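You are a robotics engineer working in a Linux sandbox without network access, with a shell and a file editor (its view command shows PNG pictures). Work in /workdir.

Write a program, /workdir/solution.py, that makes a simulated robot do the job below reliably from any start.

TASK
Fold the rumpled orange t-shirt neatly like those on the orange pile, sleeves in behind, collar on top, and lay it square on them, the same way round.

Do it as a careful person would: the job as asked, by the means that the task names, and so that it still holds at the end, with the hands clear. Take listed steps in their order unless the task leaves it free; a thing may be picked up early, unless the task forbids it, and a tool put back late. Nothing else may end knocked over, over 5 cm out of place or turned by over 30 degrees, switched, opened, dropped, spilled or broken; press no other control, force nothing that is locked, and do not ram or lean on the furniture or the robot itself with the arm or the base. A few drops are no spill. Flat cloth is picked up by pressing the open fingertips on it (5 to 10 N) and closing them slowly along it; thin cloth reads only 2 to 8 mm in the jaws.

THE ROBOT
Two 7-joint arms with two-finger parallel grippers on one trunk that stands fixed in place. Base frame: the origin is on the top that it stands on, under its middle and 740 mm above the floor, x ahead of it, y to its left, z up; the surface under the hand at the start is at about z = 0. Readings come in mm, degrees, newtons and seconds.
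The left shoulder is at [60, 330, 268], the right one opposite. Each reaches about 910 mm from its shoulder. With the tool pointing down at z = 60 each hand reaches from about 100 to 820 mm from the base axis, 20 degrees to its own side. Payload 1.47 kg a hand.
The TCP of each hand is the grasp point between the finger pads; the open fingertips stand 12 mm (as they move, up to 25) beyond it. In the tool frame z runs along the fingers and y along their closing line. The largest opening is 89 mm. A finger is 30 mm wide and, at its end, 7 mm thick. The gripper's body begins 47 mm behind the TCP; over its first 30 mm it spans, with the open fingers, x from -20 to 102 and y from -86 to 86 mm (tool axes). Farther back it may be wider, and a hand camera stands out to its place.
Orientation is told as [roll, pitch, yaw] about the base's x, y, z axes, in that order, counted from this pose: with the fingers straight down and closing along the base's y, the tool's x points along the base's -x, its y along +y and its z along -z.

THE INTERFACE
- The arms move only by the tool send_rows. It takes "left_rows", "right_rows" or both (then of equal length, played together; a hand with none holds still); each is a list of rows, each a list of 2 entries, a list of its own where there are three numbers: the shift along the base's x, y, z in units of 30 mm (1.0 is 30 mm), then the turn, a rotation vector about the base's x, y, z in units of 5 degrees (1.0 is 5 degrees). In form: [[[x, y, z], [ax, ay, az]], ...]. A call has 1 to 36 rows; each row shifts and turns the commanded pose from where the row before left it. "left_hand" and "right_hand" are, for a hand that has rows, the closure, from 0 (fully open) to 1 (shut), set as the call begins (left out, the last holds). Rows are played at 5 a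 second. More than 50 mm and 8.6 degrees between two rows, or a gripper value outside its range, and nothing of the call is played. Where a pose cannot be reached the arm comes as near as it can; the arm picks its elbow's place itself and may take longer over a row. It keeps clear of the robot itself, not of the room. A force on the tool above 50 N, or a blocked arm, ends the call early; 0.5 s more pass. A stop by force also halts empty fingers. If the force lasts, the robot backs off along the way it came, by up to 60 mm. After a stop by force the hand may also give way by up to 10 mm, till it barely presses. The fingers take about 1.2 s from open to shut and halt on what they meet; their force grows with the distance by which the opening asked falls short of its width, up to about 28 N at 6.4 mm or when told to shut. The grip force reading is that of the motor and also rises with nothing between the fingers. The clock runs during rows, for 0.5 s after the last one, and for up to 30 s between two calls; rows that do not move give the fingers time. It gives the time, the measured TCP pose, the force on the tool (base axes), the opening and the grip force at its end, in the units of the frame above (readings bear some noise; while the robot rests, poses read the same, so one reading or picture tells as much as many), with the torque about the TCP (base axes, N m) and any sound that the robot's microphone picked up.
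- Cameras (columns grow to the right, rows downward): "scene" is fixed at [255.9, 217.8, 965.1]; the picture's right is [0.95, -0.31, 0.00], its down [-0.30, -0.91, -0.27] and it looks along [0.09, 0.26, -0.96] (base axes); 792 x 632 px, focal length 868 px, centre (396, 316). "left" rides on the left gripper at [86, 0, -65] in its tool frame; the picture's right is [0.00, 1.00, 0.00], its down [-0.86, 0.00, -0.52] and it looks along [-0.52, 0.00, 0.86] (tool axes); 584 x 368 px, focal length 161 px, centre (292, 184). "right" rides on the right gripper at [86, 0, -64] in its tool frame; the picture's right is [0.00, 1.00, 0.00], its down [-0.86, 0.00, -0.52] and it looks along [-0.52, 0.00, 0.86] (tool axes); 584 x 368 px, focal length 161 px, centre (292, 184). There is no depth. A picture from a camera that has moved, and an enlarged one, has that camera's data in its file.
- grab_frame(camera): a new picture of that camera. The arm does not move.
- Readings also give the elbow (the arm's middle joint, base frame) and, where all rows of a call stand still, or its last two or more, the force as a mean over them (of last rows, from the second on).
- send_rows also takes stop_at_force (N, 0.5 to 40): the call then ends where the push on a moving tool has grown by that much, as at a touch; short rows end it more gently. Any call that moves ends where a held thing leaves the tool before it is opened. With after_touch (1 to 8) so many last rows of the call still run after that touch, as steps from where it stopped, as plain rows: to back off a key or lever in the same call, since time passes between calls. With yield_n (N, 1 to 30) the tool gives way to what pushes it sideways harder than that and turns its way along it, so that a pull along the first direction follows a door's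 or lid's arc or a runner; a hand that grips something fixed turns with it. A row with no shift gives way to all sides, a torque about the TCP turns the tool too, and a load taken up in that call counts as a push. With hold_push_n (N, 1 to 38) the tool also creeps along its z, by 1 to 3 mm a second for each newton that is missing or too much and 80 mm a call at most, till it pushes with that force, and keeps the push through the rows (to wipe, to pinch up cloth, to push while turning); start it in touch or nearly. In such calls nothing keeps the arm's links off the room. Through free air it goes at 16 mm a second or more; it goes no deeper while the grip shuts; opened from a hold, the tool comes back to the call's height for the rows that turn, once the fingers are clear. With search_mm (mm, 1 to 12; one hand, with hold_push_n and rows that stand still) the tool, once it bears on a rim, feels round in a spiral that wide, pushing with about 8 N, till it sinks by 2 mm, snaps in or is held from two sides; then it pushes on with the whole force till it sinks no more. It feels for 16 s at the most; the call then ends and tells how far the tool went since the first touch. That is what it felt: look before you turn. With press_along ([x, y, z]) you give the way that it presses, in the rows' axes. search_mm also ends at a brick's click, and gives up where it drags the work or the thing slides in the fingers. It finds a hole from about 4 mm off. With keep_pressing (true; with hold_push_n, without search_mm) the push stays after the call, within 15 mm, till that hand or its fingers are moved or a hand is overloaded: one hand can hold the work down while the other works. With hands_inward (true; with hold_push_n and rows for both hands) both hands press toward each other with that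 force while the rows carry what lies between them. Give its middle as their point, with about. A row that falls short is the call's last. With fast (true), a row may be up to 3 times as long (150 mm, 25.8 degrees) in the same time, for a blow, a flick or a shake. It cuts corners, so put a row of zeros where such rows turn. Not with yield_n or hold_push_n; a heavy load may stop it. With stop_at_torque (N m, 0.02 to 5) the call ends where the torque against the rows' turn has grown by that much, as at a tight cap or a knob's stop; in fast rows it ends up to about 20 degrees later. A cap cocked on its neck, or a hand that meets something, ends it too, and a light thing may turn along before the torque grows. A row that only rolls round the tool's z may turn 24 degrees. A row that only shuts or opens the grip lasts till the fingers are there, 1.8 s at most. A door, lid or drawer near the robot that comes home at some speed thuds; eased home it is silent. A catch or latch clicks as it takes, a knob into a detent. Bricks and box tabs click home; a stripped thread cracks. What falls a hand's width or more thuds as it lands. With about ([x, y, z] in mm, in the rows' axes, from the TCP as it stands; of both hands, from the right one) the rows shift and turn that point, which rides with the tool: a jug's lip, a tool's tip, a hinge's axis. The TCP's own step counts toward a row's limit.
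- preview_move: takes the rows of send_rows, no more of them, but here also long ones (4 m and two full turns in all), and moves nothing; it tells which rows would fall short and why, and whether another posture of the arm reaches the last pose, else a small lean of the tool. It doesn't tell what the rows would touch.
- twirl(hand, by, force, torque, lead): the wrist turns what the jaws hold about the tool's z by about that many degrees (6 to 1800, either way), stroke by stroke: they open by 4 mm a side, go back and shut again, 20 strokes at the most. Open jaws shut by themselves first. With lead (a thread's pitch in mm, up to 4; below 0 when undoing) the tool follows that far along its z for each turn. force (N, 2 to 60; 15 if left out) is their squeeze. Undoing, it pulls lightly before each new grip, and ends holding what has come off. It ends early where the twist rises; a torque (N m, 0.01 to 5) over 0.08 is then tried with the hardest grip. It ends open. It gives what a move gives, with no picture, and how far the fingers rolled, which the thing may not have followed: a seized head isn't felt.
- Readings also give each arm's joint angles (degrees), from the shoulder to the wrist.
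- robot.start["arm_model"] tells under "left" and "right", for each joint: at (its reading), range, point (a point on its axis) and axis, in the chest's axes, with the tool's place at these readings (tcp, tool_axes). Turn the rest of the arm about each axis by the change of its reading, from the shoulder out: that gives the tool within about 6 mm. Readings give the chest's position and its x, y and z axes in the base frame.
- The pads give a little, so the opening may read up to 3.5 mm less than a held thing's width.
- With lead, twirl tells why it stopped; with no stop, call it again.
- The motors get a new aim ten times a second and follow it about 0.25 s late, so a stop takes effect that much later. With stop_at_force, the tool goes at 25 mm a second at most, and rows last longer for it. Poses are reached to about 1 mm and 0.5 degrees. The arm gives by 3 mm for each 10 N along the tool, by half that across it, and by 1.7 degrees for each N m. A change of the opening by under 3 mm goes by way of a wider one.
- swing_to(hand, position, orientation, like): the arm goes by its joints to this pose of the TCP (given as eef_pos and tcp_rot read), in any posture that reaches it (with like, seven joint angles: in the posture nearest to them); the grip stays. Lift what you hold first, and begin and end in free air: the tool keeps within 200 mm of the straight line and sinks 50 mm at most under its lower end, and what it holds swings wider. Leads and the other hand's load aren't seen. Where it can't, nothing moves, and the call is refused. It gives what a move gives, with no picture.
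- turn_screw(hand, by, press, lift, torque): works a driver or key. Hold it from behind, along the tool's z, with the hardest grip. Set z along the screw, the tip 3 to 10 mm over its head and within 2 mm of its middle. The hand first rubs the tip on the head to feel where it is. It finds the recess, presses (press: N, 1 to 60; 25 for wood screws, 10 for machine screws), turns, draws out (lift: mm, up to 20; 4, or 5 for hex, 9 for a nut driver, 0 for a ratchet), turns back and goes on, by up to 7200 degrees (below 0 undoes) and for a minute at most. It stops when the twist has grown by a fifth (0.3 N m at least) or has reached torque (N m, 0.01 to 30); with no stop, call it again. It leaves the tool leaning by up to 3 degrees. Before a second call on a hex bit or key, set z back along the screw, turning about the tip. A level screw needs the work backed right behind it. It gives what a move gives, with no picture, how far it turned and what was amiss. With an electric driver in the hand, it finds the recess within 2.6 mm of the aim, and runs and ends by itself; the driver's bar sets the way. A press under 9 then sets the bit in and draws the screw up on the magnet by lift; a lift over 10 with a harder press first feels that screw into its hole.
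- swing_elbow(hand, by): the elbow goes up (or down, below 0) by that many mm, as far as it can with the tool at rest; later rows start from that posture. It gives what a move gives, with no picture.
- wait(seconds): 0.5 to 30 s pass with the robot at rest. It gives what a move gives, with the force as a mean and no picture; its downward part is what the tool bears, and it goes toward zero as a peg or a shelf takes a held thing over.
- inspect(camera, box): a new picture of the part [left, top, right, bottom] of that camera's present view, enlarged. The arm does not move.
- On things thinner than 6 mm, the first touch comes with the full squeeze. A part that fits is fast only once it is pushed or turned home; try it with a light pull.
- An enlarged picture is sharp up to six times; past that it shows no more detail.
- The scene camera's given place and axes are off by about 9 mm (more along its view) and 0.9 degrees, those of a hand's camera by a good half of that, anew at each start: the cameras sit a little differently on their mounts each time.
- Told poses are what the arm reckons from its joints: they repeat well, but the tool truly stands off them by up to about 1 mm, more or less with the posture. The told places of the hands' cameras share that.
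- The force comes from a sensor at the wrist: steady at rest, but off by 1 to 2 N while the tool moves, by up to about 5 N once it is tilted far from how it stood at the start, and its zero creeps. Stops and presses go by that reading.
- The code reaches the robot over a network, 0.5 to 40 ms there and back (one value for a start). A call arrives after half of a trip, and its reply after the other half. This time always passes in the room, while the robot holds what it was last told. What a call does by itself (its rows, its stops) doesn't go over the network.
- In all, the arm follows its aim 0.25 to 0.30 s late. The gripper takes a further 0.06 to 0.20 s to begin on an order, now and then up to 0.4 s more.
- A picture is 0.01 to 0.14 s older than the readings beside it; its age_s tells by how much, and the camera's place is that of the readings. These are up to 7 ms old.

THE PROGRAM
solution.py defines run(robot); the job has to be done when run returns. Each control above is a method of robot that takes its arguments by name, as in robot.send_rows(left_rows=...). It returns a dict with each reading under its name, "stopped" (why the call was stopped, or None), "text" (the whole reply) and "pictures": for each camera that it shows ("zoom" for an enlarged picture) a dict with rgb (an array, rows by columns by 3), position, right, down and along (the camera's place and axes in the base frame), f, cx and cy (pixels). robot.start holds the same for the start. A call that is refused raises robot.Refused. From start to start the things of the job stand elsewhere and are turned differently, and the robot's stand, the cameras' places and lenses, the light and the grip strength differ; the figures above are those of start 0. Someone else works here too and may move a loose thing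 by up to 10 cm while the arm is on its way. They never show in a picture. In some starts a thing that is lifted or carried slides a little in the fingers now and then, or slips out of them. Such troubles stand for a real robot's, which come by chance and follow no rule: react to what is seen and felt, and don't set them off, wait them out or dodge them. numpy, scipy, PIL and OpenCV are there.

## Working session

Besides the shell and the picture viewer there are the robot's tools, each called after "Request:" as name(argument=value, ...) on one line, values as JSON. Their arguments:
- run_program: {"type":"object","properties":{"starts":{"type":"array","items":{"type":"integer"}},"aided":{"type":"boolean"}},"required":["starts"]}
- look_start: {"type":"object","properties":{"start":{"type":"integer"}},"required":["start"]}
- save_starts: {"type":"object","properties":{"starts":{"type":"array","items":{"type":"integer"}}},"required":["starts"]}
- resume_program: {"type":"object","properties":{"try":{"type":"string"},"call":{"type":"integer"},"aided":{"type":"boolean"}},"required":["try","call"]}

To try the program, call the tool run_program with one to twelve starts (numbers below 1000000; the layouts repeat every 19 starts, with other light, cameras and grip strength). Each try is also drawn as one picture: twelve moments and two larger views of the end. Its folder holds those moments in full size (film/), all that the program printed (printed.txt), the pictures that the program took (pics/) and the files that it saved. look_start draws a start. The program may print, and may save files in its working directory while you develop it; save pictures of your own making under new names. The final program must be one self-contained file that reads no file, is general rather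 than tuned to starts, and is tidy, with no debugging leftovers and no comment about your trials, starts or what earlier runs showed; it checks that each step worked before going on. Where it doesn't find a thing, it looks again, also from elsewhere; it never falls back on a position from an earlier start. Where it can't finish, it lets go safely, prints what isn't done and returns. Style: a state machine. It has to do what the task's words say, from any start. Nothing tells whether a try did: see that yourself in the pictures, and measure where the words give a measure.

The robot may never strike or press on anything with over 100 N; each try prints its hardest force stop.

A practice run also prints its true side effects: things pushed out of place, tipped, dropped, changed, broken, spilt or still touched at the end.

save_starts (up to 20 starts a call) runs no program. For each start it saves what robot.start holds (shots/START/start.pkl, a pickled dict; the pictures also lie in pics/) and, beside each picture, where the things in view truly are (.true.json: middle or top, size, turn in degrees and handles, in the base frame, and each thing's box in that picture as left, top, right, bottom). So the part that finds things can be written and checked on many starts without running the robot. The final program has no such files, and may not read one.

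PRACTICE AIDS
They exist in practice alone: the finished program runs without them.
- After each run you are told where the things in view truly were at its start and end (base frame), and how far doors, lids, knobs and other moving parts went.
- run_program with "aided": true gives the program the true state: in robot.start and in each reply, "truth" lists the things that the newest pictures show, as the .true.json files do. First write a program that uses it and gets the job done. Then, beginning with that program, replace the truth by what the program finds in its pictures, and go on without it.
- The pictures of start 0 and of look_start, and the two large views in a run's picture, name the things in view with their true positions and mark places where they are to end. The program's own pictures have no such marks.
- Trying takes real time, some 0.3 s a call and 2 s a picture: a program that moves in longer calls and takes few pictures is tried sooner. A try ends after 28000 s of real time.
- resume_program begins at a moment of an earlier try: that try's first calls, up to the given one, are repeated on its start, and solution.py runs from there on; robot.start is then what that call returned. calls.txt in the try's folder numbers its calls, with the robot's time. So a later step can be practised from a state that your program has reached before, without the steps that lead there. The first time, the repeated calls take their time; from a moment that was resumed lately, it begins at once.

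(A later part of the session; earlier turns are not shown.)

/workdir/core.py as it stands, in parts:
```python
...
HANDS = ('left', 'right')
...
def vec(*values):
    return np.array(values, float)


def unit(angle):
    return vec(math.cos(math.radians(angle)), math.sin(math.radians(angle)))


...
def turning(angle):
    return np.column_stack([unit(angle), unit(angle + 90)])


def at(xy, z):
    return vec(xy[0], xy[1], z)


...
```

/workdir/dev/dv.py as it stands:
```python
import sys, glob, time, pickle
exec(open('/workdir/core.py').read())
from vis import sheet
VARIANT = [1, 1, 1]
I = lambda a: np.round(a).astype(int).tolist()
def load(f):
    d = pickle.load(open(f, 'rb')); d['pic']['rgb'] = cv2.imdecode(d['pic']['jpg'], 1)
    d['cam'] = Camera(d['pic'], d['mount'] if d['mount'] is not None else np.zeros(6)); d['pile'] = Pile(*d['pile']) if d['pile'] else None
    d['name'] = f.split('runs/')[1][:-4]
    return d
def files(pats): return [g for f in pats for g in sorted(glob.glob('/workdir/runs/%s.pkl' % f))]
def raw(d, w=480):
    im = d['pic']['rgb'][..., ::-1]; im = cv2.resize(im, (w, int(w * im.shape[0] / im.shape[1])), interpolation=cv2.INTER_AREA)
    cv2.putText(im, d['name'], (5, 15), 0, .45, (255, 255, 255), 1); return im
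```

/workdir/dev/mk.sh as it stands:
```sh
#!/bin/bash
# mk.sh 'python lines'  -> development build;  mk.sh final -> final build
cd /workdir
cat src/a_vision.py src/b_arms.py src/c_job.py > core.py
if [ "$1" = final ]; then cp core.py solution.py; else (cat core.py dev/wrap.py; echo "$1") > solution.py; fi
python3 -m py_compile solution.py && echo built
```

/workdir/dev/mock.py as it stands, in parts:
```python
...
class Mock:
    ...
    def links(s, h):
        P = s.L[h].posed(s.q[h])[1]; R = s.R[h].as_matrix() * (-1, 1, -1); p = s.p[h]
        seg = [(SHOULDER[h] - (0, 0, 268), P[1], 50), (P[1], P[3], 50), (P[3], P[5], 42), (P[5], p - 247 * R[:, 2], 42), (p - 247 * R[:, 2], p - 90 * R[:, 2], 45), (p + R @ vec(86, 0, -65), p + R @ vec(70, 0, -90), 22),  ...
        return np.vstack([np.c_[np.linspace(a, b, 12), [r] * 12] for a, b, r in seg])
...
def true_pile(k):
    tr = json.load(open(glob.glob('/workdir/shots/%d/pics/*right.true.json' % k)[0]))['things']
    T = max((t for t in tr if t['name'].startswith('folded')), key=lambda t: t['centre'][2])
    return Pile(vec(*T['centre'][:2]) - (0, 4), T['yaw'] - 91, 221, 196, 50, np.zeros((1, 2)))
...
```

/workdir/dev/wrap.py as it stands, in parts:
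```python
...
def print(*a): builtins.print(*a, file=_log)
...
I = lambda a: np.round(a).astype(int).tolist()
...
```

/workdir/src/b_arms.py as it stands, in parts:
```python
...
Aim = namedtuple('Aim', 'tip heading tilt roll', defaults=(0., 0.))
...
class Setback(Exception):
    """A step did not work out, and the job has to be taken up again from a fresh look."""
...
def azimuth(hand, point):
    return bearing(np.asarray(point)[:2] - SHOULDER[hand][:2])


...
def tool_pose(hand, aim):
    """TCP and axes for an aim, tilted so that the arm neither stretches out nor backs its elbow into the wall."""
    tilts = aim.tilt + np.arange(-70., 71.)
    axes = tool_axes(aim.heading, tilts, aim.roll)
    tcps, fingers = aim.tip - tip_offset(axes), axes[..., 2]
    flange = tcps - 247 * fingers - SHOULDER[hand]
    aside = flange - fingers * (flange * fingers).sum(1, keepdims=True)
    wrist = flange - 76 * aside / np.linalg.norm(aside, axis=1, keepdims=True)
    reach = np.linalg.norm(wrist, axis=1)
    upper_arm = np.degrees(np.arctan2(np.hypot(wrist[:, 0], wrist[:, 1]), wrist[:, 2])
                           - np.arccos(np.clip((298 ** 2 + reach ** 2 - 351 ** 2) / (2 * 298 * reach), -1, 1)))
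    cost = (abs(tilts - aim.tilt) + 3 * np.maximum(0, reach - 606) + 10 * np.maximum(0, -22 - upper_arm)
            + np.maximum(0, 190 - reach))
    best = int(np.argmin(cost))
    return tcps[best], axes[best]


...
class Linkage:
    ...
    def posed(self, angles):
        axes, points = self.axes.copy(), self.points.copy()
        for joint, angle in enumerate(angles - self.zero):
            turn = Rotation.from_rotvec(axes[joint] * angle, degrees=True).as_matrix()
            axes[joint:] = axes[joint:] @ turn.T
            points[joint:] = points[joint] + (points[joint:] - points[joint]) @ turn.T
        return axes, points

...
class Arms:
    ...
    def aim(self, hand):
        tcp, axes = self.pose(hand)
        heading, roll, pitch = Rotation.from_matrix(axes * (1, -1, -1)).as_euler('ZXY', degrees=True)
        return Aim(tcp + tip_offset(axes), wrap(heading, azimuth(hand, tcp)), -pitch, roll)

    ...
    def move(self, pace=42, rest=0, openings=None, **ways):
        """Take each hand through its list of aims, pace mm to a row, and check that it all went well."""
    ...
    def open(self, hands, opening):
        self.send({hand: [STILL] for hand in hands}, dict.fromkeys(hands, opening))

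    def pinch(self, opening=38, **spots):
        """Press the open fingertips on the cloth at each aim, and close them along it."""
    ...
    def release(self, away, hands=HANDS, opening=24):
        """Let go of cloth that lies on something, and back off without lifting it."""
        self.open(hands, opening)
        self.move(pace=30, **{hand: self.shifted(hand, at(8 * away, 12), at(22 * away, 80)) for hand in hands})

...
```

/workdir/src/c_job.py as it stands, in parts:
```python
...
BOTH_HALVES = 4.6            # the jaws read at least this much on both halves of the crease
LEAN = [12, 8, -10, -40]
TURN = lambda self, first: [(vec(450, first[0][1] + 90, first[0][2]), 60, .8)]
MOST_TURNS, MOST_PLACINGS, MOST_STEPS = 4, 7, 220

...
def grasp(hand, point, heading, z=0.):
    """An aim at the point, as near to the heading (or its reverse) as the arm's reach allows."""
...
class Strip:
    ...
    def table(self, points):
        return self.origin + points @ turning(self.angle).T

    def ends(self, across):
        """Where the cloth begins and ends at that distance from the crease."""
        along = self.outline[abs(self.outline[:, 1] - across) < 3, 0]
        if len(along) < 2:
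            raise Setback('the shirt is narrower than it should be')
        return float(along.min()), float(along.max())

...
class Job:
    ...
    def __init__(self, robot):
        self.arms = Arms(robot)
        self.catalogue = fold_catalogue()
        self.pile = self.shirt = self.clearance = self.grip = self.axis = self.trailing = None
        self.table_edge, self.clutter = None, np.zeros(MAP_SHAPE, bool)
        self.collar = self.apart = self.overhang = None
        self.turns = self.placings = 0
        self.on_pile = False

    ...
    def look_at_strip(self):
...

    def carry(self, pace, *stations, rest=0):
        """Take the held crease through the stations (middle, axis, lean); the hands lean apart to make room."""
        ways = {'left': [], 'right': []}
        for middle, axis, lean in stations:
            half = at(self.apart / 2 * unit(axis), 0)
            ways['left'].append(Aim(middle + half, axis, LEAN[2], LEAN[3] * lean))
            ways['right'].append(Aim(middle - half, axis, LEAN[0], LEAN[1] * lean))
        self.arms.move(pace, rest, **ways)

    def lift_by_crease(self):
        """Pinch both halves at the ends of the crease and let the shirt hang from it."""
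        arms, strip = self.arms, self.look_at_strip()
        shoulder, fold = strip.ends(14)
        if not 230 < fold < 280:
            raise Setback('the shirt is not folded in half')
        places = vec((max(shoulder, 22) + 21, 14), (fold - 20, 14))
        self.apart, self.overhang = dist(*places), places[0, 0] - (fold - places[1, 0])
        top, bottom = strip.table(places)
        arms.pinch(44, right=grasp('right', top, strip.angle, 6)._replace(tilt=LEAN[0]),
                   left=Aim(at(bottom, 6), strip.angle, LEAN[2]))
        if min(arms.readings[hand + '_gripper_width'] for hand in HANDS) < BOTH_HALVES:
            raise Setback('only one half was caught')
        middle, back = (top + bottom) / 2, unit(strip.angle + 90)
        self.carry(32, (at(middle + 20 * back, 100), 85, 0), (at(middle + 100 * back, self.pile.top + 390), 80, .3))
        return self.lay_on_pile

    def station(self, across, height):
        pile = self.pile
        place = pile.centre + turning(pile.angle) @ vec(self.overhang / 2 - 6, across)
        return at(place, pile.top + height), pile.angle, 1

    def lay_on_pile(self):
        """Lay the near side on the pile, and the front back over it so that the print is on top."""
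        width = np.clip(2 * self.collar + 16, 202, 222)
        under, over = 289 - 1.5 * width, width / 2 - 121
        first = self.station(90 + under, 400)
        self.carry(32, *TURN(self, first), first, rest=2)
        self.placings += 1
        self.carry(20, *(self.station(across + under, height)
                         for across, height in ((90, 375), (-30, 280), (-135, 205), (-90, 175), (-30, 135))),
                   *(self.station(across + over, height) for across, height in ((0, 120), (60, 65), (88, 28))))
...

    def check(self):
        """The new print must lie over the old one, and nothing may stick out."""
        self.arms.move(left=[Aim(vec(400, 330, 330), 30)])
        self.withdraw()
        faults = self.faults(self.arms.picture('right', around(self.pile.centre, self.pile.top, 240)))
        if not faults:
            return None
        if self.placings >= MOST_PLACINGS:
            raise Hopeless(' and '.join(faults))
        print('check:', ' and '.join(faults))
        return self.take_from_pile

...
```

```bash
cd /workdir/dev; nproc; cat > mg2.py <<'EOF'
from mock import *
import itertools, warnings
from multiprocessing import Pool
warnings.simplefilter('ignore')
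M = Mock(0); M.verbose = False
def posture(h, aim, q0):
    """elbow-up posture for the aim by damped IK"""
    L = M.L[h]; tcp, axes = tool_pose(h, aim); q = q0.copy()
    R0 = np.array(M.start['arm_model'][h]['tool_axes']).T
    for it in range(200):
        ax, P = L.posed(q); R = np.eye(3)
        A = L.axes.copy()
        for j, a in enumerate(q - L.zero):
            t = Rotation.from_rotvec(A[j] * a, degrees=True).as_matrix(); A[j:] = A[j:] @ t.T; R = t @ R
        e = vec(*(tcp - P[7]) / 1000, *Rotation.from_matrix(axes @ (R @ R0).T).as_rotvec())
        J = np.vstack([np.cross(ax, P[7] - P[:7]).T / 1000, ax.T]); Ji = np.linalg.pinv(J, .01)
        g = np.r_[np.cross(ax[:3], P[3] - P[:3])[:, 2], [0] * 4] / 1000
        d = Ji @ e; d *= min(1, .3 / abs(d).max()); n = (np.eye(7) - Ji @ J) @ g * 2
        q += np.degrees(d + n)
        if abs(d).max() < 1e-3 and abs(n).max() < 3e-3: break
    return q, tcp, axes
def judge(la, ra):
    for h, a in (('left', la), ('right', ra)):
        q, tcp, axes = posture(h, a, Q0[h]); M.q[h], M.p[h], M.R[h] = q, tcp, Rotation.from_matrix(axes * (-1, 1, -1))
    a, b = M.links('left'), M.links('right')
    D = np.linalg.norm(a[:, None, :3] - b[None, :, :3], axis=2) - a[:, None, 3] - b[None, :, 3]
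    i, j = np.unravel_index(D.argmin(), D.shape)
    return round(D.min()), (int(i // 12), int(j // 12)), round((np.hypot(*b[12:, :2].T) - b[12:, 3] - 45).min()), I(M.q['right']), I(M.q['left'])
Q0 = {'right': vec(60, -10, 0, 110, 0, 80, 60), 'left': vec(-40, 10, 0, 80, 0, 80, -20)}
def st(pile, q, h, rt, rr, lt, lr, along=5, apart=185):
    mid = at(pile.centre + turning(pile.angle) @ vec(along, q), 50 + h); half = at(apart / 2 * unit(pile.angle), 0)
    return Aim(mid + half, pile.angle, lt, lr), Aim(mid - half, pile.angle, rt, rr)
def one(args):
    (q, h), lean = args
    r = [judge(*st(true_pile(k), q, h, *lean)) for k in (0, 6, 9, 12, 3, 4, 7)]
    return args, min(x[:2] for x in r), min(x[2] for x in r), max(x[3][3] for x in r), max(abs(x[3][4]) for x in r), max(abs(x[3][6]) for x in r), max(abs(x[4][4]) for x in r)
if __name__ == '__main__':
    print(M.start['arm_model']['right']['range'])
    jobs = [(s, (rt, rr, lt, lr)) for s in ((65, 390), (-160, 205), (72, 28)) for rt in (0, 10) for rr in (-25, -12, 0, 12) for lt in (0, -12) for lr in (-25, -40)]
    for r in Pool(4).map(one, jobs): print(*r)
EOF
time python3 mg2.py
```

```text
2
[[-175.0, 175.0], [-116.0, 118.0], [-175.0, 175.0], [-3.0, 181.0], [-175.0, 175.0], [-95.0, 178.0], [-175.0, 175.0]]
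((65, 390), (0, -25, 0, -25)) (-49, (1, 4)) -50 83 68 85 29
((65, 390), (0, -25, 0, -40)) (-49, (1, 4)) -50 83 68 85 43
((65, 390), (0, -25, -12, -25)) (-47, (1, 4)) -50 83 68 85 29
((65, 390), (0, -25, -12, -40)) (-26, (1, 4)) -50 83 68 85 43
((65, 390), (0, -12, 0, -25)) (-29, (1, 4)) -37 91 64 90 29
((65, 390), (0, -12, 0, -40)) (-21, (1, 4)) -37 91 64 90 43
((65, 390), (0, -12, -12, -25)) (-28, (1, 4)) -37 91 64 90 29
((65, 390), (0, -12, -12, -40)) (-7, (1, 4)) -37 91 64 90 43
((65, 390), (0, 0, 0, -25)) (9, (2, 4)) 6 99 48 99 29
((65, 390), (0, 0, 0, -40)) (29, (2, 4)) 6 99 48 99 43
((65, 390), (0, 0, -12, -25)) (7, (2, 4)) 6 99 48 99 29
((65, 390), (0, 0, -12, -40)) (30, (1, 4)) 6 99 48 99 43
((65, 390), (0, 12, 0, -25)) (53, (4, 5)) 99 107 9 88 29
((65, 390), (0, 12, 0, -40)) (67, (4, 5)) 99 107 9 88 43
((65, 390), (0, 12, -12, -25)) (54, (2, 4)) 99 107 9 88 29
((65, 390), (0, 12, -12, -40)) (75, (4, 5)) 99 107 9 88 43
((65, 390), (10, -25, 0, -25)) (-49, (1, 4)) -50 90 70 85 29
((65, 390), (10, -25, 0, -40)) (-49, (1, 4)) -50 90 70 85 43
((65, 390), (10, -25, -12, -25)) (-41, (1, 4)) -50 90 70 85 29
((65, 390), (10, -25, -12, -40)) (-23, (1, 4)) -50 90 70 85 43
((65, 390), (10, -12, 0, -25)) (-29, (1, 4)) -37 97 64 90 29
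((65, 390), (10, -12, 0, -40)) (-21, (1, 4)) -37 97 64 90 43
((65, 390), (10, -12, -12, -25)) (-28, (1, 4)) -37 97 64 90 29
((65, 390), (10, -12, -12, -40)) (-7, (1, 4)) -37 97 64 90 43
((65, 390), (10, 0, 0, -25)) (9, (2, 4)) 6 105 48 99 29
((65, 390), (10, 0, 0, -40)) (29, (2, 4)) 6 105 48 99 43
((65, 390), (10, 0, -12, -25)) (7, (2, 4)) 6 105 48 99 29
((65, 390), (10, 0, -12, -40)) (30, (1, 4)) 6 105 48 99 43
((65, 390), (10, 12, 0, -25)) (54, (2, 4)) 78 111 11 93 29
((65, 390), (10, 12, 0, -40)) (74, (4, 5)) 78 111 11 93 43
((65, 390), (10, 12, -12, -25)) (52, (2, 4)) 78 111 11 93 29
((65, 390), (10, 12, -12, -40)) (78, (2, 4)) 78 111 11 93 43
((-160, 205), (0, -25, 0, -25)) (-29, (2, 4)) 104 139 21 87 27
((-160, 205), (0, -25, 0, -40)) (1, (2, 4)) 104 139 21 87 50
((-160, 205), (0, -25, -12, -25)) (-14, (2, 4)) 104 139 21 87 26
((-160, 205), (0, -25, -12, -40)) (16, (2, 4)) 104 139 21 87 53
((-160, 205), (0, -12, 0, -25)) (-33, (4, 4)) 114 143 23 86 27
((-160, 205), (0, -12, 0, -40)) (13, (4, 4)) 114 143 23 86 50
((-160, 205), (0, -12, -12, -25)) (-12, (4, 4)) 114 143 23 86 26
((-160, 205), (0, -12, -12, -40)) (23, (6, 5)) 114 143 23 86 53
((-160, 205), (0, 0, 0, -25)) (-15, (4, 4)) 131 147 30 77 27
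((-160, 205), (0, 0, 0, -40)) (14, (4, 4)) 131 147 30 77 50
((-160, 205), (0, 0, -12, -25)) (-8, (4, 4)) 131 147 30 77 26
((-160, 205), (0, 0, -12, -40)) (17, (6, 5)) 131 147 30 77 53
((-160, 205), (0, 12, 0, -25)) (-3, (4, 4)) 151 151 34 50 27
((-160, 205), (0, 12, 0, -40)) (20, (6, 5)) 151 151 34 50 50
((-160, 205), (0, 12, -12, -25)) (2, (4, 4)) 151 151 34 50 26
((-160, 205), (0, 12, -12, -40)) (14, (6, 5)) 151 151 34 50 53
((-160, 205), (10, -25, 0, -25)) (-13, (2, 4)) 70 139 27 96 27
((-160, 205), (10, -25, 0, -40)) (13, (2, 4)) 70 139 27 96 50
((-160, 205), (10, -25, -12, -25)) (0, (2, 4)) 70 139 27 96 26
((-160, 205), (10, -25, -12, -40)) (26, (2, 4)) 70 139 27 96 53
((-160, 205), (10, -12, 0, -25)) (25, (3, 4)) -31 145 27 123 27
((-160, 205), (10, -12, 0, -40)) (42, (4, 5)) -31 145 27 123 50
((-160, 205), (10, -12, -12, -25)) (44, (6, 5)) -31 145 27 123 26
((-160, 205), (10, -12, -12, -40)) (47, (6, 5)) -31 145 27 123 53
((-160, 205), (10, 0, 0, -25)) (33, (4, 5)) -11 150 33 139 27
((-160, 205), (10, 0, 0, -40)) (41, (6, 5)) -11 150 33 139 50
((-160, 205), (10, 0, -12, -25)) (34, (6, 5)) -11 150 33 139 26
((-160, 205), (10, 0, -12, -40)) (36, (6, 5)) -11 150 33 139 53
((-160, 205), (10, 12, 0, -25)) (35, (6, 5)) -29 153 39 154 27
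((-160, 205), (10, 12, 0, -40)) (38, (6, 5)) -29 153 39 154 50
((-160, 205), (10, 12, -12, -25)) (29, (6, 5)) -29 153 39 154 26
((-160, 205), (10, 12, -12, -40)) (32, (6, 5)) -29 153 39 154 53
((72, 28), (0, -25, 0, -25)) (-23, (2, 3)) 43 135 17 89 57
((72, 28), (0, -25, 0, -40)) (-16, (2, 4)) 43 135 17 89 104
((72, 28), (0, -25, -12, -25)) (-2, (2, 3)) 43 135 17 89 54
((72, 28), (0, -25, -12, -40)) (0, (2, 4)) 43 135 17 89 84
((72, 28), (0, -12, 0, -25)) (-21, (2, 4)) 64 145 11 89 57
((72, 28), (0, -12, 0, -40)) (-3, (2, 4)) 64 145 11 89 104
((72, 28), (0, -12, -12, -25)) (0, (2, 4)) 64 145 11 89 54
((72, 28), (0, -12, -12, -40)) (10, (2, 4)) 64 145 11 89 84
((72, 28), (0, 0, 0, -25)) (13, (2, 4)) 81 153 2 89 57
((72, 28), (0, 0, 0, -40)) (43, (2, 4)) 81 153 2 89 104
((72, 28), (0, 0, -12, -25)) (30, (2, 4)) 81 153 2 89 54
((72, 28), (0, 0, -12, -40)) (53, (2, 4)) 81 153 2 89 84
((72, 28), (0, 12, 0, -25)) (53, (4, 5)) 93 160 17 88 57
((72, 28), (0, 12, 0, -40)) (67, (4, 5)) 93 160 17 88 104
((72, 28), (0, 12, -12, -25)) (63, (4, 5)) 93 160 17 88 54
((72, 28), (0, 12, -12, -40)) (75, (6, 5)) 93 160 17 88 84
((72, 28), (10, -25, 0, -25)) (-5, (2, 3)) 30 139 27 96 57
((72, 28), (10, -25, 0, -40)) (4, (2, 3)) 30 139 27 96 104
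((72, 28), (10, -25, -12, -25)) (13, (2, 3)) 30 139 27 96 54
((72, 28), (10, -25, -12, -40)) (16, (2, 3)) 30 139 27 96 84
((72, 28), (10, -12, 0, -25)) (-1, (2, 4)) 53 149 23 99 57
((72, 28), (10, -12, 0, -40)) (11, (2, 4)) 53 149 23 99 104
((72, 28), (10, -12, -12, -25)) (17, (2, 4)) 53 149 23 99 54
((72, 28), (10, -12, -12, -40)) (23, (2, 4)) 53 149 23 99 84
((72, 28), (10, 0, 0, -25)) (25, (2, 4)) 73 158 16 103 57
((72, 28), (10, 0, 0, -40)) (50, (2, 4)) 73 158 16 103 104
((72, 28), (10, 0, -12, -25)) (42, (2, 4)) 73 158 16 103 54
((72, 28), (10, 0, -12, -40)) (60, (2, 4)) 73 158 16 103 84
((72, 28), (10, 12, 0, -25)) (58, (4, 5)) 86 166 22 110 57
((72, 28), (10, 12, 0, -40)) (74, (4, 5)) 86 166 22 110 104
((72, 28), (10, 12, -12, -25)) (68, (4, 5)) 86 166 22 110 54
((72, 28), (10, 12, -12, -40)) (83, (4, 5)) 86 166 22 110 84
real	0m7.565s
user	0m14.533s
sys	0m0.145s
```

```bash
cd /workdir; python3 - <<'EOF'
p='src/b_arms.py'; s=open(p).read()
a='''    cost = (abs(tilts - aim.tilt) + 3 * np.maximum(0, reach - 606) + 10 * np.maximum(0, -22 - upper_arm)
'''
b='''    backmost = -22 / max(unit(azimuth(hand, aim.tip))[0], .65)
    cost = (abs(tilts - aim.tilt) + 3 * np.maximum(0, reach - 606) + 10 * np.maximum(0, backmost - upper_arm)
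'''
assert a in s; open(p,'w').write(s.replace(a,b))
EOF
dev/mk.sh ""; cd dev; python3 - <<'EOF'
from mg2 import *
for s in ((-125, 200), (-156, 205), (-50, 135), (-20, 120)):
  for lean in [(rt, rr, -12, -40) for rt in (0, 5, 10) for rr in (-15, -7, 0, 10)]:
    print(s, lean, [(lambda r: (r[0], r[2], r[3][1], r[3][3]))(judge(*st(true_pile(k), *s, *lean))) for k in (0, 6, 9, 12, 3, 7)])
EOF
```

```text
built
(-125, 200) (0, -15, -12, -40) [(55, 106, -18, 126), (55, 130, -37, 140), (48, 123, -12, 121), (55, 107, -8, 116), (55, 172, -32, 137), (55, 200, -36, 140)]
(-125, 200) (0, -7, -12, -40) [(60, 112, -25, 133), (60, 139, -45, 145), (60, 124, -20, 128), (60, 114, -15, 124), (60, 184, -39, 142), (58, 221, -35, 139)]
(-125, 200) (0, 0, -12, -40) [(66, 118, -32, 139), (36, 156, -46, 148), (66, 125, -26, 135), (66, 121, -21, 130), (62, 209, -40, 143), (59, 235, -35, 139)]
(-125, 200) (0, 10, -12, -40) [(74, 123, -41, 147), (27, 161, -48, 152), (74, 127, -36, 144), (74, 132, -29, 140), (51, 222, -41, 145), (61, 240, -36, 140)]
(-125, 200) (5, -15, -12, -40) [(56, 93, -18, 126), (56, 114, -37, 140), (51, 111, -12, 121), (56, 97, -9, 118), (56, 160, -34, 139), (55, 200, -36, 140)]
(-125, 200) (5, -7, -12, -40) [(62, 100, -26, 133), (72, 76, -45, 146), (62, 111, -20, 128), (62, 104, -16, 125), (61, 178, -40, 143), (58, 221, -35, 139)]
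(-125, 200) (5, 0, -12, -40) [(68, 105, -32, 139), (108, 18, -47, 149), (68, 113, -27, 135), (68, 111, -22, 132), (62, 209, -40, 143), (59, 235, -35, 139)]
(-125, 200) (5, 10, -12, -40) [(77, 110, -42, 148), (138, 9, -49, 153), (77, 111, -36, 144), (77, 121, -30, 141), (51, 222, -41, 145), (61, 240, -36, 140)]
(-125, 200) (10, -15, -12, -40) [(58, 81, -19, 127), (58, 96, -37, 140), (55, 99, -12, 121), (58, 85, -9, 119), (58, 147, -35, 140), (55, 200, -36, 140)]
(-125, 200) (10, -7, -12, -40) [(65, 86, -26, 134), (72, 76, -45, 146), (65, 99, -20, 128), (65, 92, -17, 126), (61, 178, -40, 143), (58, 221, -35, 139)]
(-125, 200) (10, 0, -12, -40) [(71, 88, -33, 140), (108, 18, -47, 149), (71, 100, -26, 135), (71, 100, -23, 133), (62, 209, -40, 143), (59, 235, -35, 139)]
(-125, 200) (10, 10, -12, -40) [(81, 93, -43, 149), (138, 9, -49, 153), (81, 94, -36, 144), (81, 108, -31, 142), (51, 222, -41, 145), (61, 240, -36, 140)]
(-156, 205) (0, -15, -12, -40) [(55, 111, -24, 130), (55, 130, -44, 143), (55, 124, -18, 126), (55, 113, -14, 121), (55, 182, -38, 140), (54, 219, -34, 138)]
(-156, 205) (0, -7, -12, -40) [(60, 118, -31, 136), (36, 162, -46, 146), (60, 125, -26, 132), (60, 121, -21, 128), (57, 217, -38, 140), (55, 235, -34, 137)]
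(-156, 205) (0, 0, -12, -40) [(66, 125, -38, 142), (28, 167, -48, 149), (66, 126, -33, 139), (66, 130, -27, 134), (48, 233, -39, 141), (55, 240, -34, 137)]
(-156, 205) (0, 10, -12, -40) [(61, 139, -44, 147), (25, 171, -50, 152), (74, 127, -43, 147), (74, 143, -36, 143), (42, 237, -40, 143), (59, 240, -34, 137)]
(-156, 205) (5, -15, -12, -40) [(56, 98, -24, 131), (56, 112, -44, 143), (56, 110, -19, 126), (56, 101, -15, 123), (55, 177, -39, 141), (54, 219, -34, 138)]
(-156, 205) (5, -7, -12, -40) [(62, 104, -32, 137), (102, 18, -47, 148), (62, 112, -26, 133), (62, 110, -22, 129), (57, 217, -38, 140), (55, 235, -34, 137)]
(-156, 205) (5, 0, -12, -40) [(68, 107, -39, 143), (124, 9, -49, 150), (68, 113, -33, 139), (68, 118, -28, 136), (48, 233, -39, 141), (55, 240, -34, 137)]
(-156, 205) (5, 10, -12, -40) [(61, 139, -44, 147), (143, 27, -51, 154), (77, 110, -43, 148), (77, 130, -37, 144), (42, 237, -40, 143), (59, 240, -34, 137)]
(-156, 205) (10, -15, -12, -40) [(58, 84, -25, 132), (58, 95, -43, 143), (58, 97, -19, 126), (58, 90, -15, 124), (55, 177, -39, 141), (54, 219, -34, 138)]
(-156, 205) (10, -7, -12, -40) [(65, 88, -33, 138), (102, 18, -47, 148), (65, 99, -26, 133), (65, 98, -23, 131), (57, 217, -38, 140), (55, 235, -34, 137)]
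(-156, 205) (10, 0, -12, -40) [(71, 90, -40, 143), (124, 9, -49, 150), (71, 97, -33, 139), (71, 105, -29, 137), (48, 233, -39, 141), (55, 240, -34, 137)]
(-156, 205) (10, 10, -12, -40) [(61, 139, -44, 147), (143, 27, -51, 154), (81, 92, -43, 148), (81, 113, -38, 146), (42, 237, -40, 143), (59, 240, -34, 137)]
(-50, 135) (0, -15, -12, -40) [(52, 100, -1, 120), (52, 128, -19, 138), (19, 122, 4, 113), (39, 99, 8, 109), (55, 151, -15, 135), (55, 146, -31, 148)]
(-50, 135) (0, -7, -12, -40) [(60, 102, -8, 128), (60, 129, -27, 145), (54, 122, -3, 122), (60, 103, 1, 118), (60, 161, -23, 141), (60, 170, -36, 151)]
(-50, 135) (0, 0, -12, -40) [(66, 106, -14, 135), (66, 130, -34, 151), (66, 123, -9, 130), (66, 106, -4, 125), (66, 170, -29, 147), (66, 189, -39, 154)]
(-50, 135) (0, 10, -12, -40) [(74, 110, -22, 145), (74, 130, -45, 160), (74, 123, -16, 140), (74, 113, -11, 135), (74, 182, -37, 155), (72, 214, -41, 156)]
(-50, 135) (5, -15, -12, -40) [(56, 89, -1, 120), (56, 116, -19, 138), (22, 114, 4, 114), (44, 91, 8, 110), (56, 141, -17, 136), (56, 135, -34, 151)]
(-50, 135) (5, -7, -12, -40) [(62, 92, -8, 129), (62, 117, -27, 145), (56, 114, -3, 122), (62, 95, 1, 119), (62, 151, -24, 143), (62, 161, -39, 154)]
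(-50, 135) (5, 0, -12, -40) [(68, 95, -14, 136), (68, 115, -34, 151), (68, 114, -9, 130), (68, 98, -5, 126), (68, 161, -30, 149), (67, 187, -41, 156)]
(-50, 135) (5, 10, -12, -40) [(77, 101, -22, 146), (77, 113, -45, 160), (77, 114, -16, 140), (77, 105, -12, 136), (77, 174, -39, 157), (72, 214, -41, 156)]
(-50, 135) (10, -15, -12, -40) [(58, 79, -2, 121), (58, 104, -19, 138), (25, 105, 4, 114), (50, 82, 7, 111), (58, 131, -18, 138), (58, 122, -37, 154)]
(-50, 135) (10, -7, -12, -40) [(65, 82, -9, 129), (65, 103, -27, 145), (58, 104, -3, 122), (65, 86, 0, 120), (65, 141, -25, 144), (63, 154, -41, 156)]
(-50, 135) (10, 0, -12, -40) [(71, 85, -15, 136), (71, 97, -34, 151), (71, 104, -9, 130), (71, 90, -5, 127), (71, 149, -32, 150), (67, 187, -41, 156)]
(-50, 135) (10, 10, -12, -40) [(81, 89, -23, 146), (81, 95, -44, 160), (81, 105, -16, 140), (81, 97, -13, 137), (81, 159, -40, 159), (72, 214, -41, 156)]
(-20, 120) (0, -15, -12, -40) [(42, 98, 5, 115), (43, 128, -12, 134), (9, 123, 11, 108), (31, 97, 15, 103), (55, 144, -9, 131), (55, 127, -26, 147)]
(-20, 120) (0, -7, -12, -40) [(60, 100, -1, 123), (60, 128, -20, 141), (43, 123, 4, 117), (60, 100, 8, 112), (60, 153, -16, 138), (60, 150, -31, 151)]
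(-20, 120) (0, 0, -12, -40) [(66, 102, -7, 131), (66, 129, -26, 148), (66, 123, -2, 125), (66, 103, 2, 120), (66, 161, -22, 144), (66, 170, -35, 154)]
(-20, 120) (0, 10, -12, -40) [(74, 106, -14, 141), (74, 130, -36, 157), (74, 123, -9, 136), (74, 107, -5, 131), (74, 172, -30, 153), (74, 189, -39, 158)]
(-20, 120) (5, -15, -12, -40) [(48, 89, 5, 115), (48, 117, -12, 134), (13, 115, 11, 108), (35, 90, 14, 104), (56, 135, -10, 133), (56, 116, -29, 150)]
(-20, 120) (5, -7, -12, -40) [(62, 91, -2, 124), (62, 117, -20, 141), (45, 115, 4, 117), (62, 93, 7, 114), (62, 144, -17, 140), (62, 140, -34, 154)]
(-20, 120) (5, 0, -12, -40) [(68, 93, -8, 131), (68, 117, -26, 148), (68, 115, -2, 125), (68, 96, 1, 121), (68, 152, -23, 146), (68, 163, -38, 157)]
(-20, 120) (5, 10, -12, -40) [(77, 98, -15, 142), (77, 113, -36, 157), (77, 115, -9, 136), (77, 101, -5, 132), (77, 164, -31, 155), (77, 187, -43, 161)]
(-20, 120) (10, -15, -12, -40) [(55, 80, 5, 116), (53, 105, -12, 134), (15, 107, 11, 108), (42, 81, 13, 105), (58, 125, -11, 134), (58, 102, -31, 152)]
(-20, 120) (10, -7, -12, -40) [(65, 81, -2, 125), (65, 106, -19, 141), (47, 106, 4, 117), (65, 84, 6, 114), (65, 134, -18, 141), (65, 127, -37, 157)]
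(-20, 120) (10, 0, -12, -40) [(71, 84, -8, 132), (71, 104, -26, 148), (71, 106, -2, 125), (71, 88, 1, 122), (71, 143, -24, 147), (71, 152, -42, 160)]
(-20, 120) (10, 10, -12, -40) [(81, 89, -15, 142), (81, 95, -35, 157), (81, 107, -9, 136), (81, 94, -6, 133), (81, 152, -32, 156), (78, 187, -44, 162)]
```

```bash
cd /workdir; python3 - <<'EOF'
p='src/c_job.py'; s=open(p).read()
def rep(a,b):
    global s
    assert s.count(a)==1,a
    s=s.replace(a,b)
a=s.index('    def carry(self'); b=s.index('    def check(self):')
s=s[:a]+'''    def carry(self, pace, *stations, rest=0):
        """Take the held crease through the stations (middle, axis, lean of the left hand, lean of the right)."""
        ways = {'left': [], 'right': []}
        for middle, axis, left, right in stations:
            half = at(self.apart / 2 * unit(axis), 0)
            ways['left'].append(Aim(middle + half, axis, *left))
            ways['right'].append(Aim(middle - half, axis, *right))
        self.arms.move(pace, rest, **ways)

    def lift_by_crease(self):
        """Pinch both halves at the ends of the crease and let the shirt hang from it."""
        arms, strip = self.arms, self.look_at_strip()
        shoulder, fold = strip.ends(14)
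        if not 230 < fold < 280:
            raise Setback('the shirt is not folded in half')
        first, last = max(shoulder, 22) + 20, fold - 20
        self.apart, self.offset = last - first, (first + last - fold) / 2
        top, bottom = strip.table(vec((first, 14), (last, 14)))
        arms.pinch(44, right=grasp('right', top, strip.angle, 6), left=Aim(at(bottom, 6), strip.angle))
        if min(arms.readings[hand + '_gripper_width'] for hand in HANDS) < BOTH_HALVES:
            raise Setback('only one half was caught')
        middle, back = (top + bottom) / 2, unit(strip.angle + 90)
        self.carry(32, (at(middle + 20 * back, 100), 85, (0, 0), (10, 0)),
                   (at(middle + 90 * back - (0, 40), self.pile.top + 380), 80, (-5, -10), (10, 0)))
        return self.lay_on_pile

    def station(self, across, height):
        """The crease over the pile and along it; the hands lean so that the arms keep clear of each other."""
        pile = self.pile
        place = pile.centre + turning(pile.angle) @ vec(self.offset - 4, across)
        return at(place, pile.top + height), pile.angle, (-10, -40), (3, 3 + across / 7.5)

    def lay_on_pile(self):
        """Lay the near side on the pile, and the front back over it so that the print is on top."""
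        width = np.clip(2 * self.collar + 16, 202, 222)
        under, over = 289 - 1.5 * width, width / 2 - 121
        first = self.station(90 + under, 400)
        self.carry(32, *TURN(self, first), first, rest=2)
        self.placings += 1
        self.carry(20, *(self.station(across + under, height) for across, height in LAY),
                   *(self.station(across + over, height) for across, height in ((0, 120), (60, 65), (88, 28))))
        self.arms.release(unit(self.pile.angle + 90))
        return self.check

'''+s[b:]
rep("LEAN = [12, 8, -10, -40]\nTURN = lambda self, first: [(vec(450, first[0][1] + 90, first[0][2]), 60, .8)]\n","LAY = ((90, 375), (-30, 280), (-125, 205), (-85, 175), (-30, 135))\nTURN = lambda self, first: [(vec(420, first[0][1] + 50, first[0][2]), 55, (-10, -30), (8, 8))]\n")
rep("self.overhang = None","self.offset = None")
open(p,'w').write(s)
EOF
dev/mk.sh ""; cd dev; python3 mj2.py 2>&1 | cut -c1-230
```

```text
built
93.4219048489768 1.6635291647772243 110.21735700952902 2.2712972164154053 (27.324262720008484, 500.0346133729069) 286.4055803320945
93.33580417216268 1.4931650496384732 114.20564191891157 2.330756664276123 (22.46467408693897, 248.0726392749685) 0.0
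0 [322, 51] -14.0 {'lex': -23, 'lreach': 96, 'lj7': 107, 'lj6': 73, 'rex': 6, 'rreach': 46, 'rj7': 86, 'rj6': 82, 'gap': 45, 'post': 92} check {'gap': 66, 'post': 99, 'swings': None}
1 [346, -30] 23.0 {'lex': -13, 'lreach': 128, 'lj7': 104, 'lj6': 91, 'rex': -51, 'rreach': 50, 'rj7': 144, 'rj6': 82, 'gap': 51, 'post': 123} check {'gap': 90, 'post': 123, 'swings': None}
2 [315, 46] 22.0 {'lex': -51, 'lreach': 131, 'lj7': 107, 'lj6': 92, 'rex': -10, 'rreach': 46, 'rj7': 134, 'rj6': 82, 'gap': 52, 'post': 83} check {'gap': 86, 'post': 83, 'swings': None}
3 [358, -52] -12.0 {'lex': -17, 'lreach': 63, 'lj7': 109, 'lj6': 83, 'rex': -56, 'rreach': 52, 'rj7': 109, 'rj6': 82, 'gap': 46, 'post': 132} check {'gap': 71, 'post': 132, 'swings': None}
4 [317, 57] 24.0 {'lex': -62, 'lreach': 133, 'lj7': 110, 'lj6': 92, 'rex': 2, 'rreach': 46, 'rj7': 135, 'rj6': 82, 'gap': 52, 'post': 82} check {'gap': 85, 'post': 82, 'swings': None}
5 [358, 79] 10.0 {'lex': -16, 'lreach': 132, 'lj7': 114, 'lj6': 81, 'rex': 33, 'rreach': 42, 'rj7': 122, 'rj6': 82, 'gap': 52, 'post': 103} check {'gap': 72, 'post': 103, 'swings': None}
6 [310, -71] -28.0 {'lex': -2, 'lreach': 39, 'lj7': 104, 'lj6': 74, 'rex': -38, 'rreach': 52, 'rj7': 80, 'rj6': 79, 'gap': 35, 'post': 105, 'swings': -1} check {'gap': 67, 'post': 126, 'swings': None}
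7 [316, -56] 22.0 {'lex': -30, 'lreach': 128, 'lj7': 106, 'lj6': 91, 'rex': -48, 'rreach': 52, 'rj7': 141, 'rj6': 79, 'gap': 51, 'post': 118, 'swings': -1} check {'gap': 92, 'post': 118, 'swings': None}
8 [343, 21] -12.0 {'lex': -6, 'lreach': 83, 'lj7': 100, 'lj6': 74, 'rex': 2, 'rreach': 49, 'rj7': 97, 'rj6': 83, 'gap': 46, 'post': 111} check {'gap': 68, 'post': 111, 'swings': None}
9 [360, 43] -26.0 {'lex': -23, 'lreach': 40, 'lj7': 109, 'lj6': 66, 'rex': 41, 'rreach': 47, 'rj7': 81, 'rj6': 82, 'gap': 36, 'post': 118} check {'gap': 49, 'post': 121, 'swings': None}
10 [313, 26] 19.0 {'lex': -35, 'lreach': 131, 'lj7': 106, 'lj6': 92, 'rex': -45, 'rreach': 48, 'rj7': 135, 'rj6': 82, 'gap': 52, 'post': 82} check {'gap': 87, 'post': 82, 'swings': None}
11 [356, 24] -17.0 {'lex': -21, 'lreach': 59, 'lj7': 108, 'lj6': 71, 'rex': 16, 'rreach': 49, 'rj7': 92, 'rj6': 82, 'gap': 43, 'post': 120} check {'gap': 60, 'post': 120, 'swings': None}
12 [341, 105] -9.0 {'lex': -16, 'lreach': 98, 'lj7': 113, 'lj6': 70, 'rex': 60, 'rreach': 42, 'rj7': 98, 'rj6': 84, 'gap': 48, 'post': 88} check {'gap': 58, 'post': 88, 'swings': None}
13 [333, 44] 12.0 {'lex': -20, 'lreach': 132, 'lj7': 104, 'lj6': 92, 'rex': 0, 'rreach': 46, 'rj7': 124, 'rj6': 82, 'gap': 52, 'post': 95} check {'gap': 80, 'post': 95, 'swings': None}
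14 [354, 44] 16.0 {'lex': -22, 'lreach': 131, 'lj7': 106, 'lj6': 92, 'rex': 2, 'rreach': 46, 'rj7': 132, 'rj6': 82, 'gap': 52, 'post': 106} check {'gap': 79, 'post': 106, 'swings': None}
15 [349, 18] -22.0 {'lex': -22, 'lreach': 50, 'lj7': 107, 'lj6': 69, 'rex': 9, 'rreach': 49, 'rj7': 84, 'rj6': 83, 'gap': 39, 'post': 115} check {'gap': 57, 'post': 122, 'swings': None}
16 [314, 68] 24.0 {'lex': -59, 'lreach': 132, 'lj7': 107, 'lj6': 92, 'rex': 14, 'rreach': 43, 'rj7': 133, 'rj6': 81, 'gap': 52, 'post': 79} check {'gap': 84, 'post': 79, 'swings': -1}
17 [356, 89] 2.0 {'lex': -17, 'lreach': 121, 'lj7': 113, 'lj6': 77, 'rex': 50, 'rreach': 41, 'rj7': 112, 'rj6': 82, 'gap': 52, 'post': 97} check {'gap': 66, 'post': 97, 'swings': None}
18 [342, -29] 12.0 {'lex': -19, 'lreach': 127, 'lj7': 109, 'lj6': 90, 'rex': -53, 'rreach': 50, 'rj7': 134, 'rj6': 82, 'gap': 51, 'post': 115} check {'gap': 84, 'post': 115, 'swings': None}
[{'lex': 42, 'lreach': 67, 'lj7': 40, 'lj6': 82, 'rex': 31, 'rreach': 114, 'rj7': 47, 'rj6': 93, 'gap': 232, 'post': 164}, {'lex': 20, 'lreach': 67, 'lj7': 87, 'lj6': 83, 'rex': 31, 'rreach': 41, 'rj7': 89, 'rj6': 99, 'gap': 59, '
```

```bash
cd /workdir; dev/mk.sh "AGAIN = 380; STOP_AT = lambda name, job: job.arms.readings['clock'] > 450 and name not in ('fold_far_side', 'fold_in_half', 'lift_by_crease', 'lay_on_pile', 'check', 'assess')"
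```

```text
built
```

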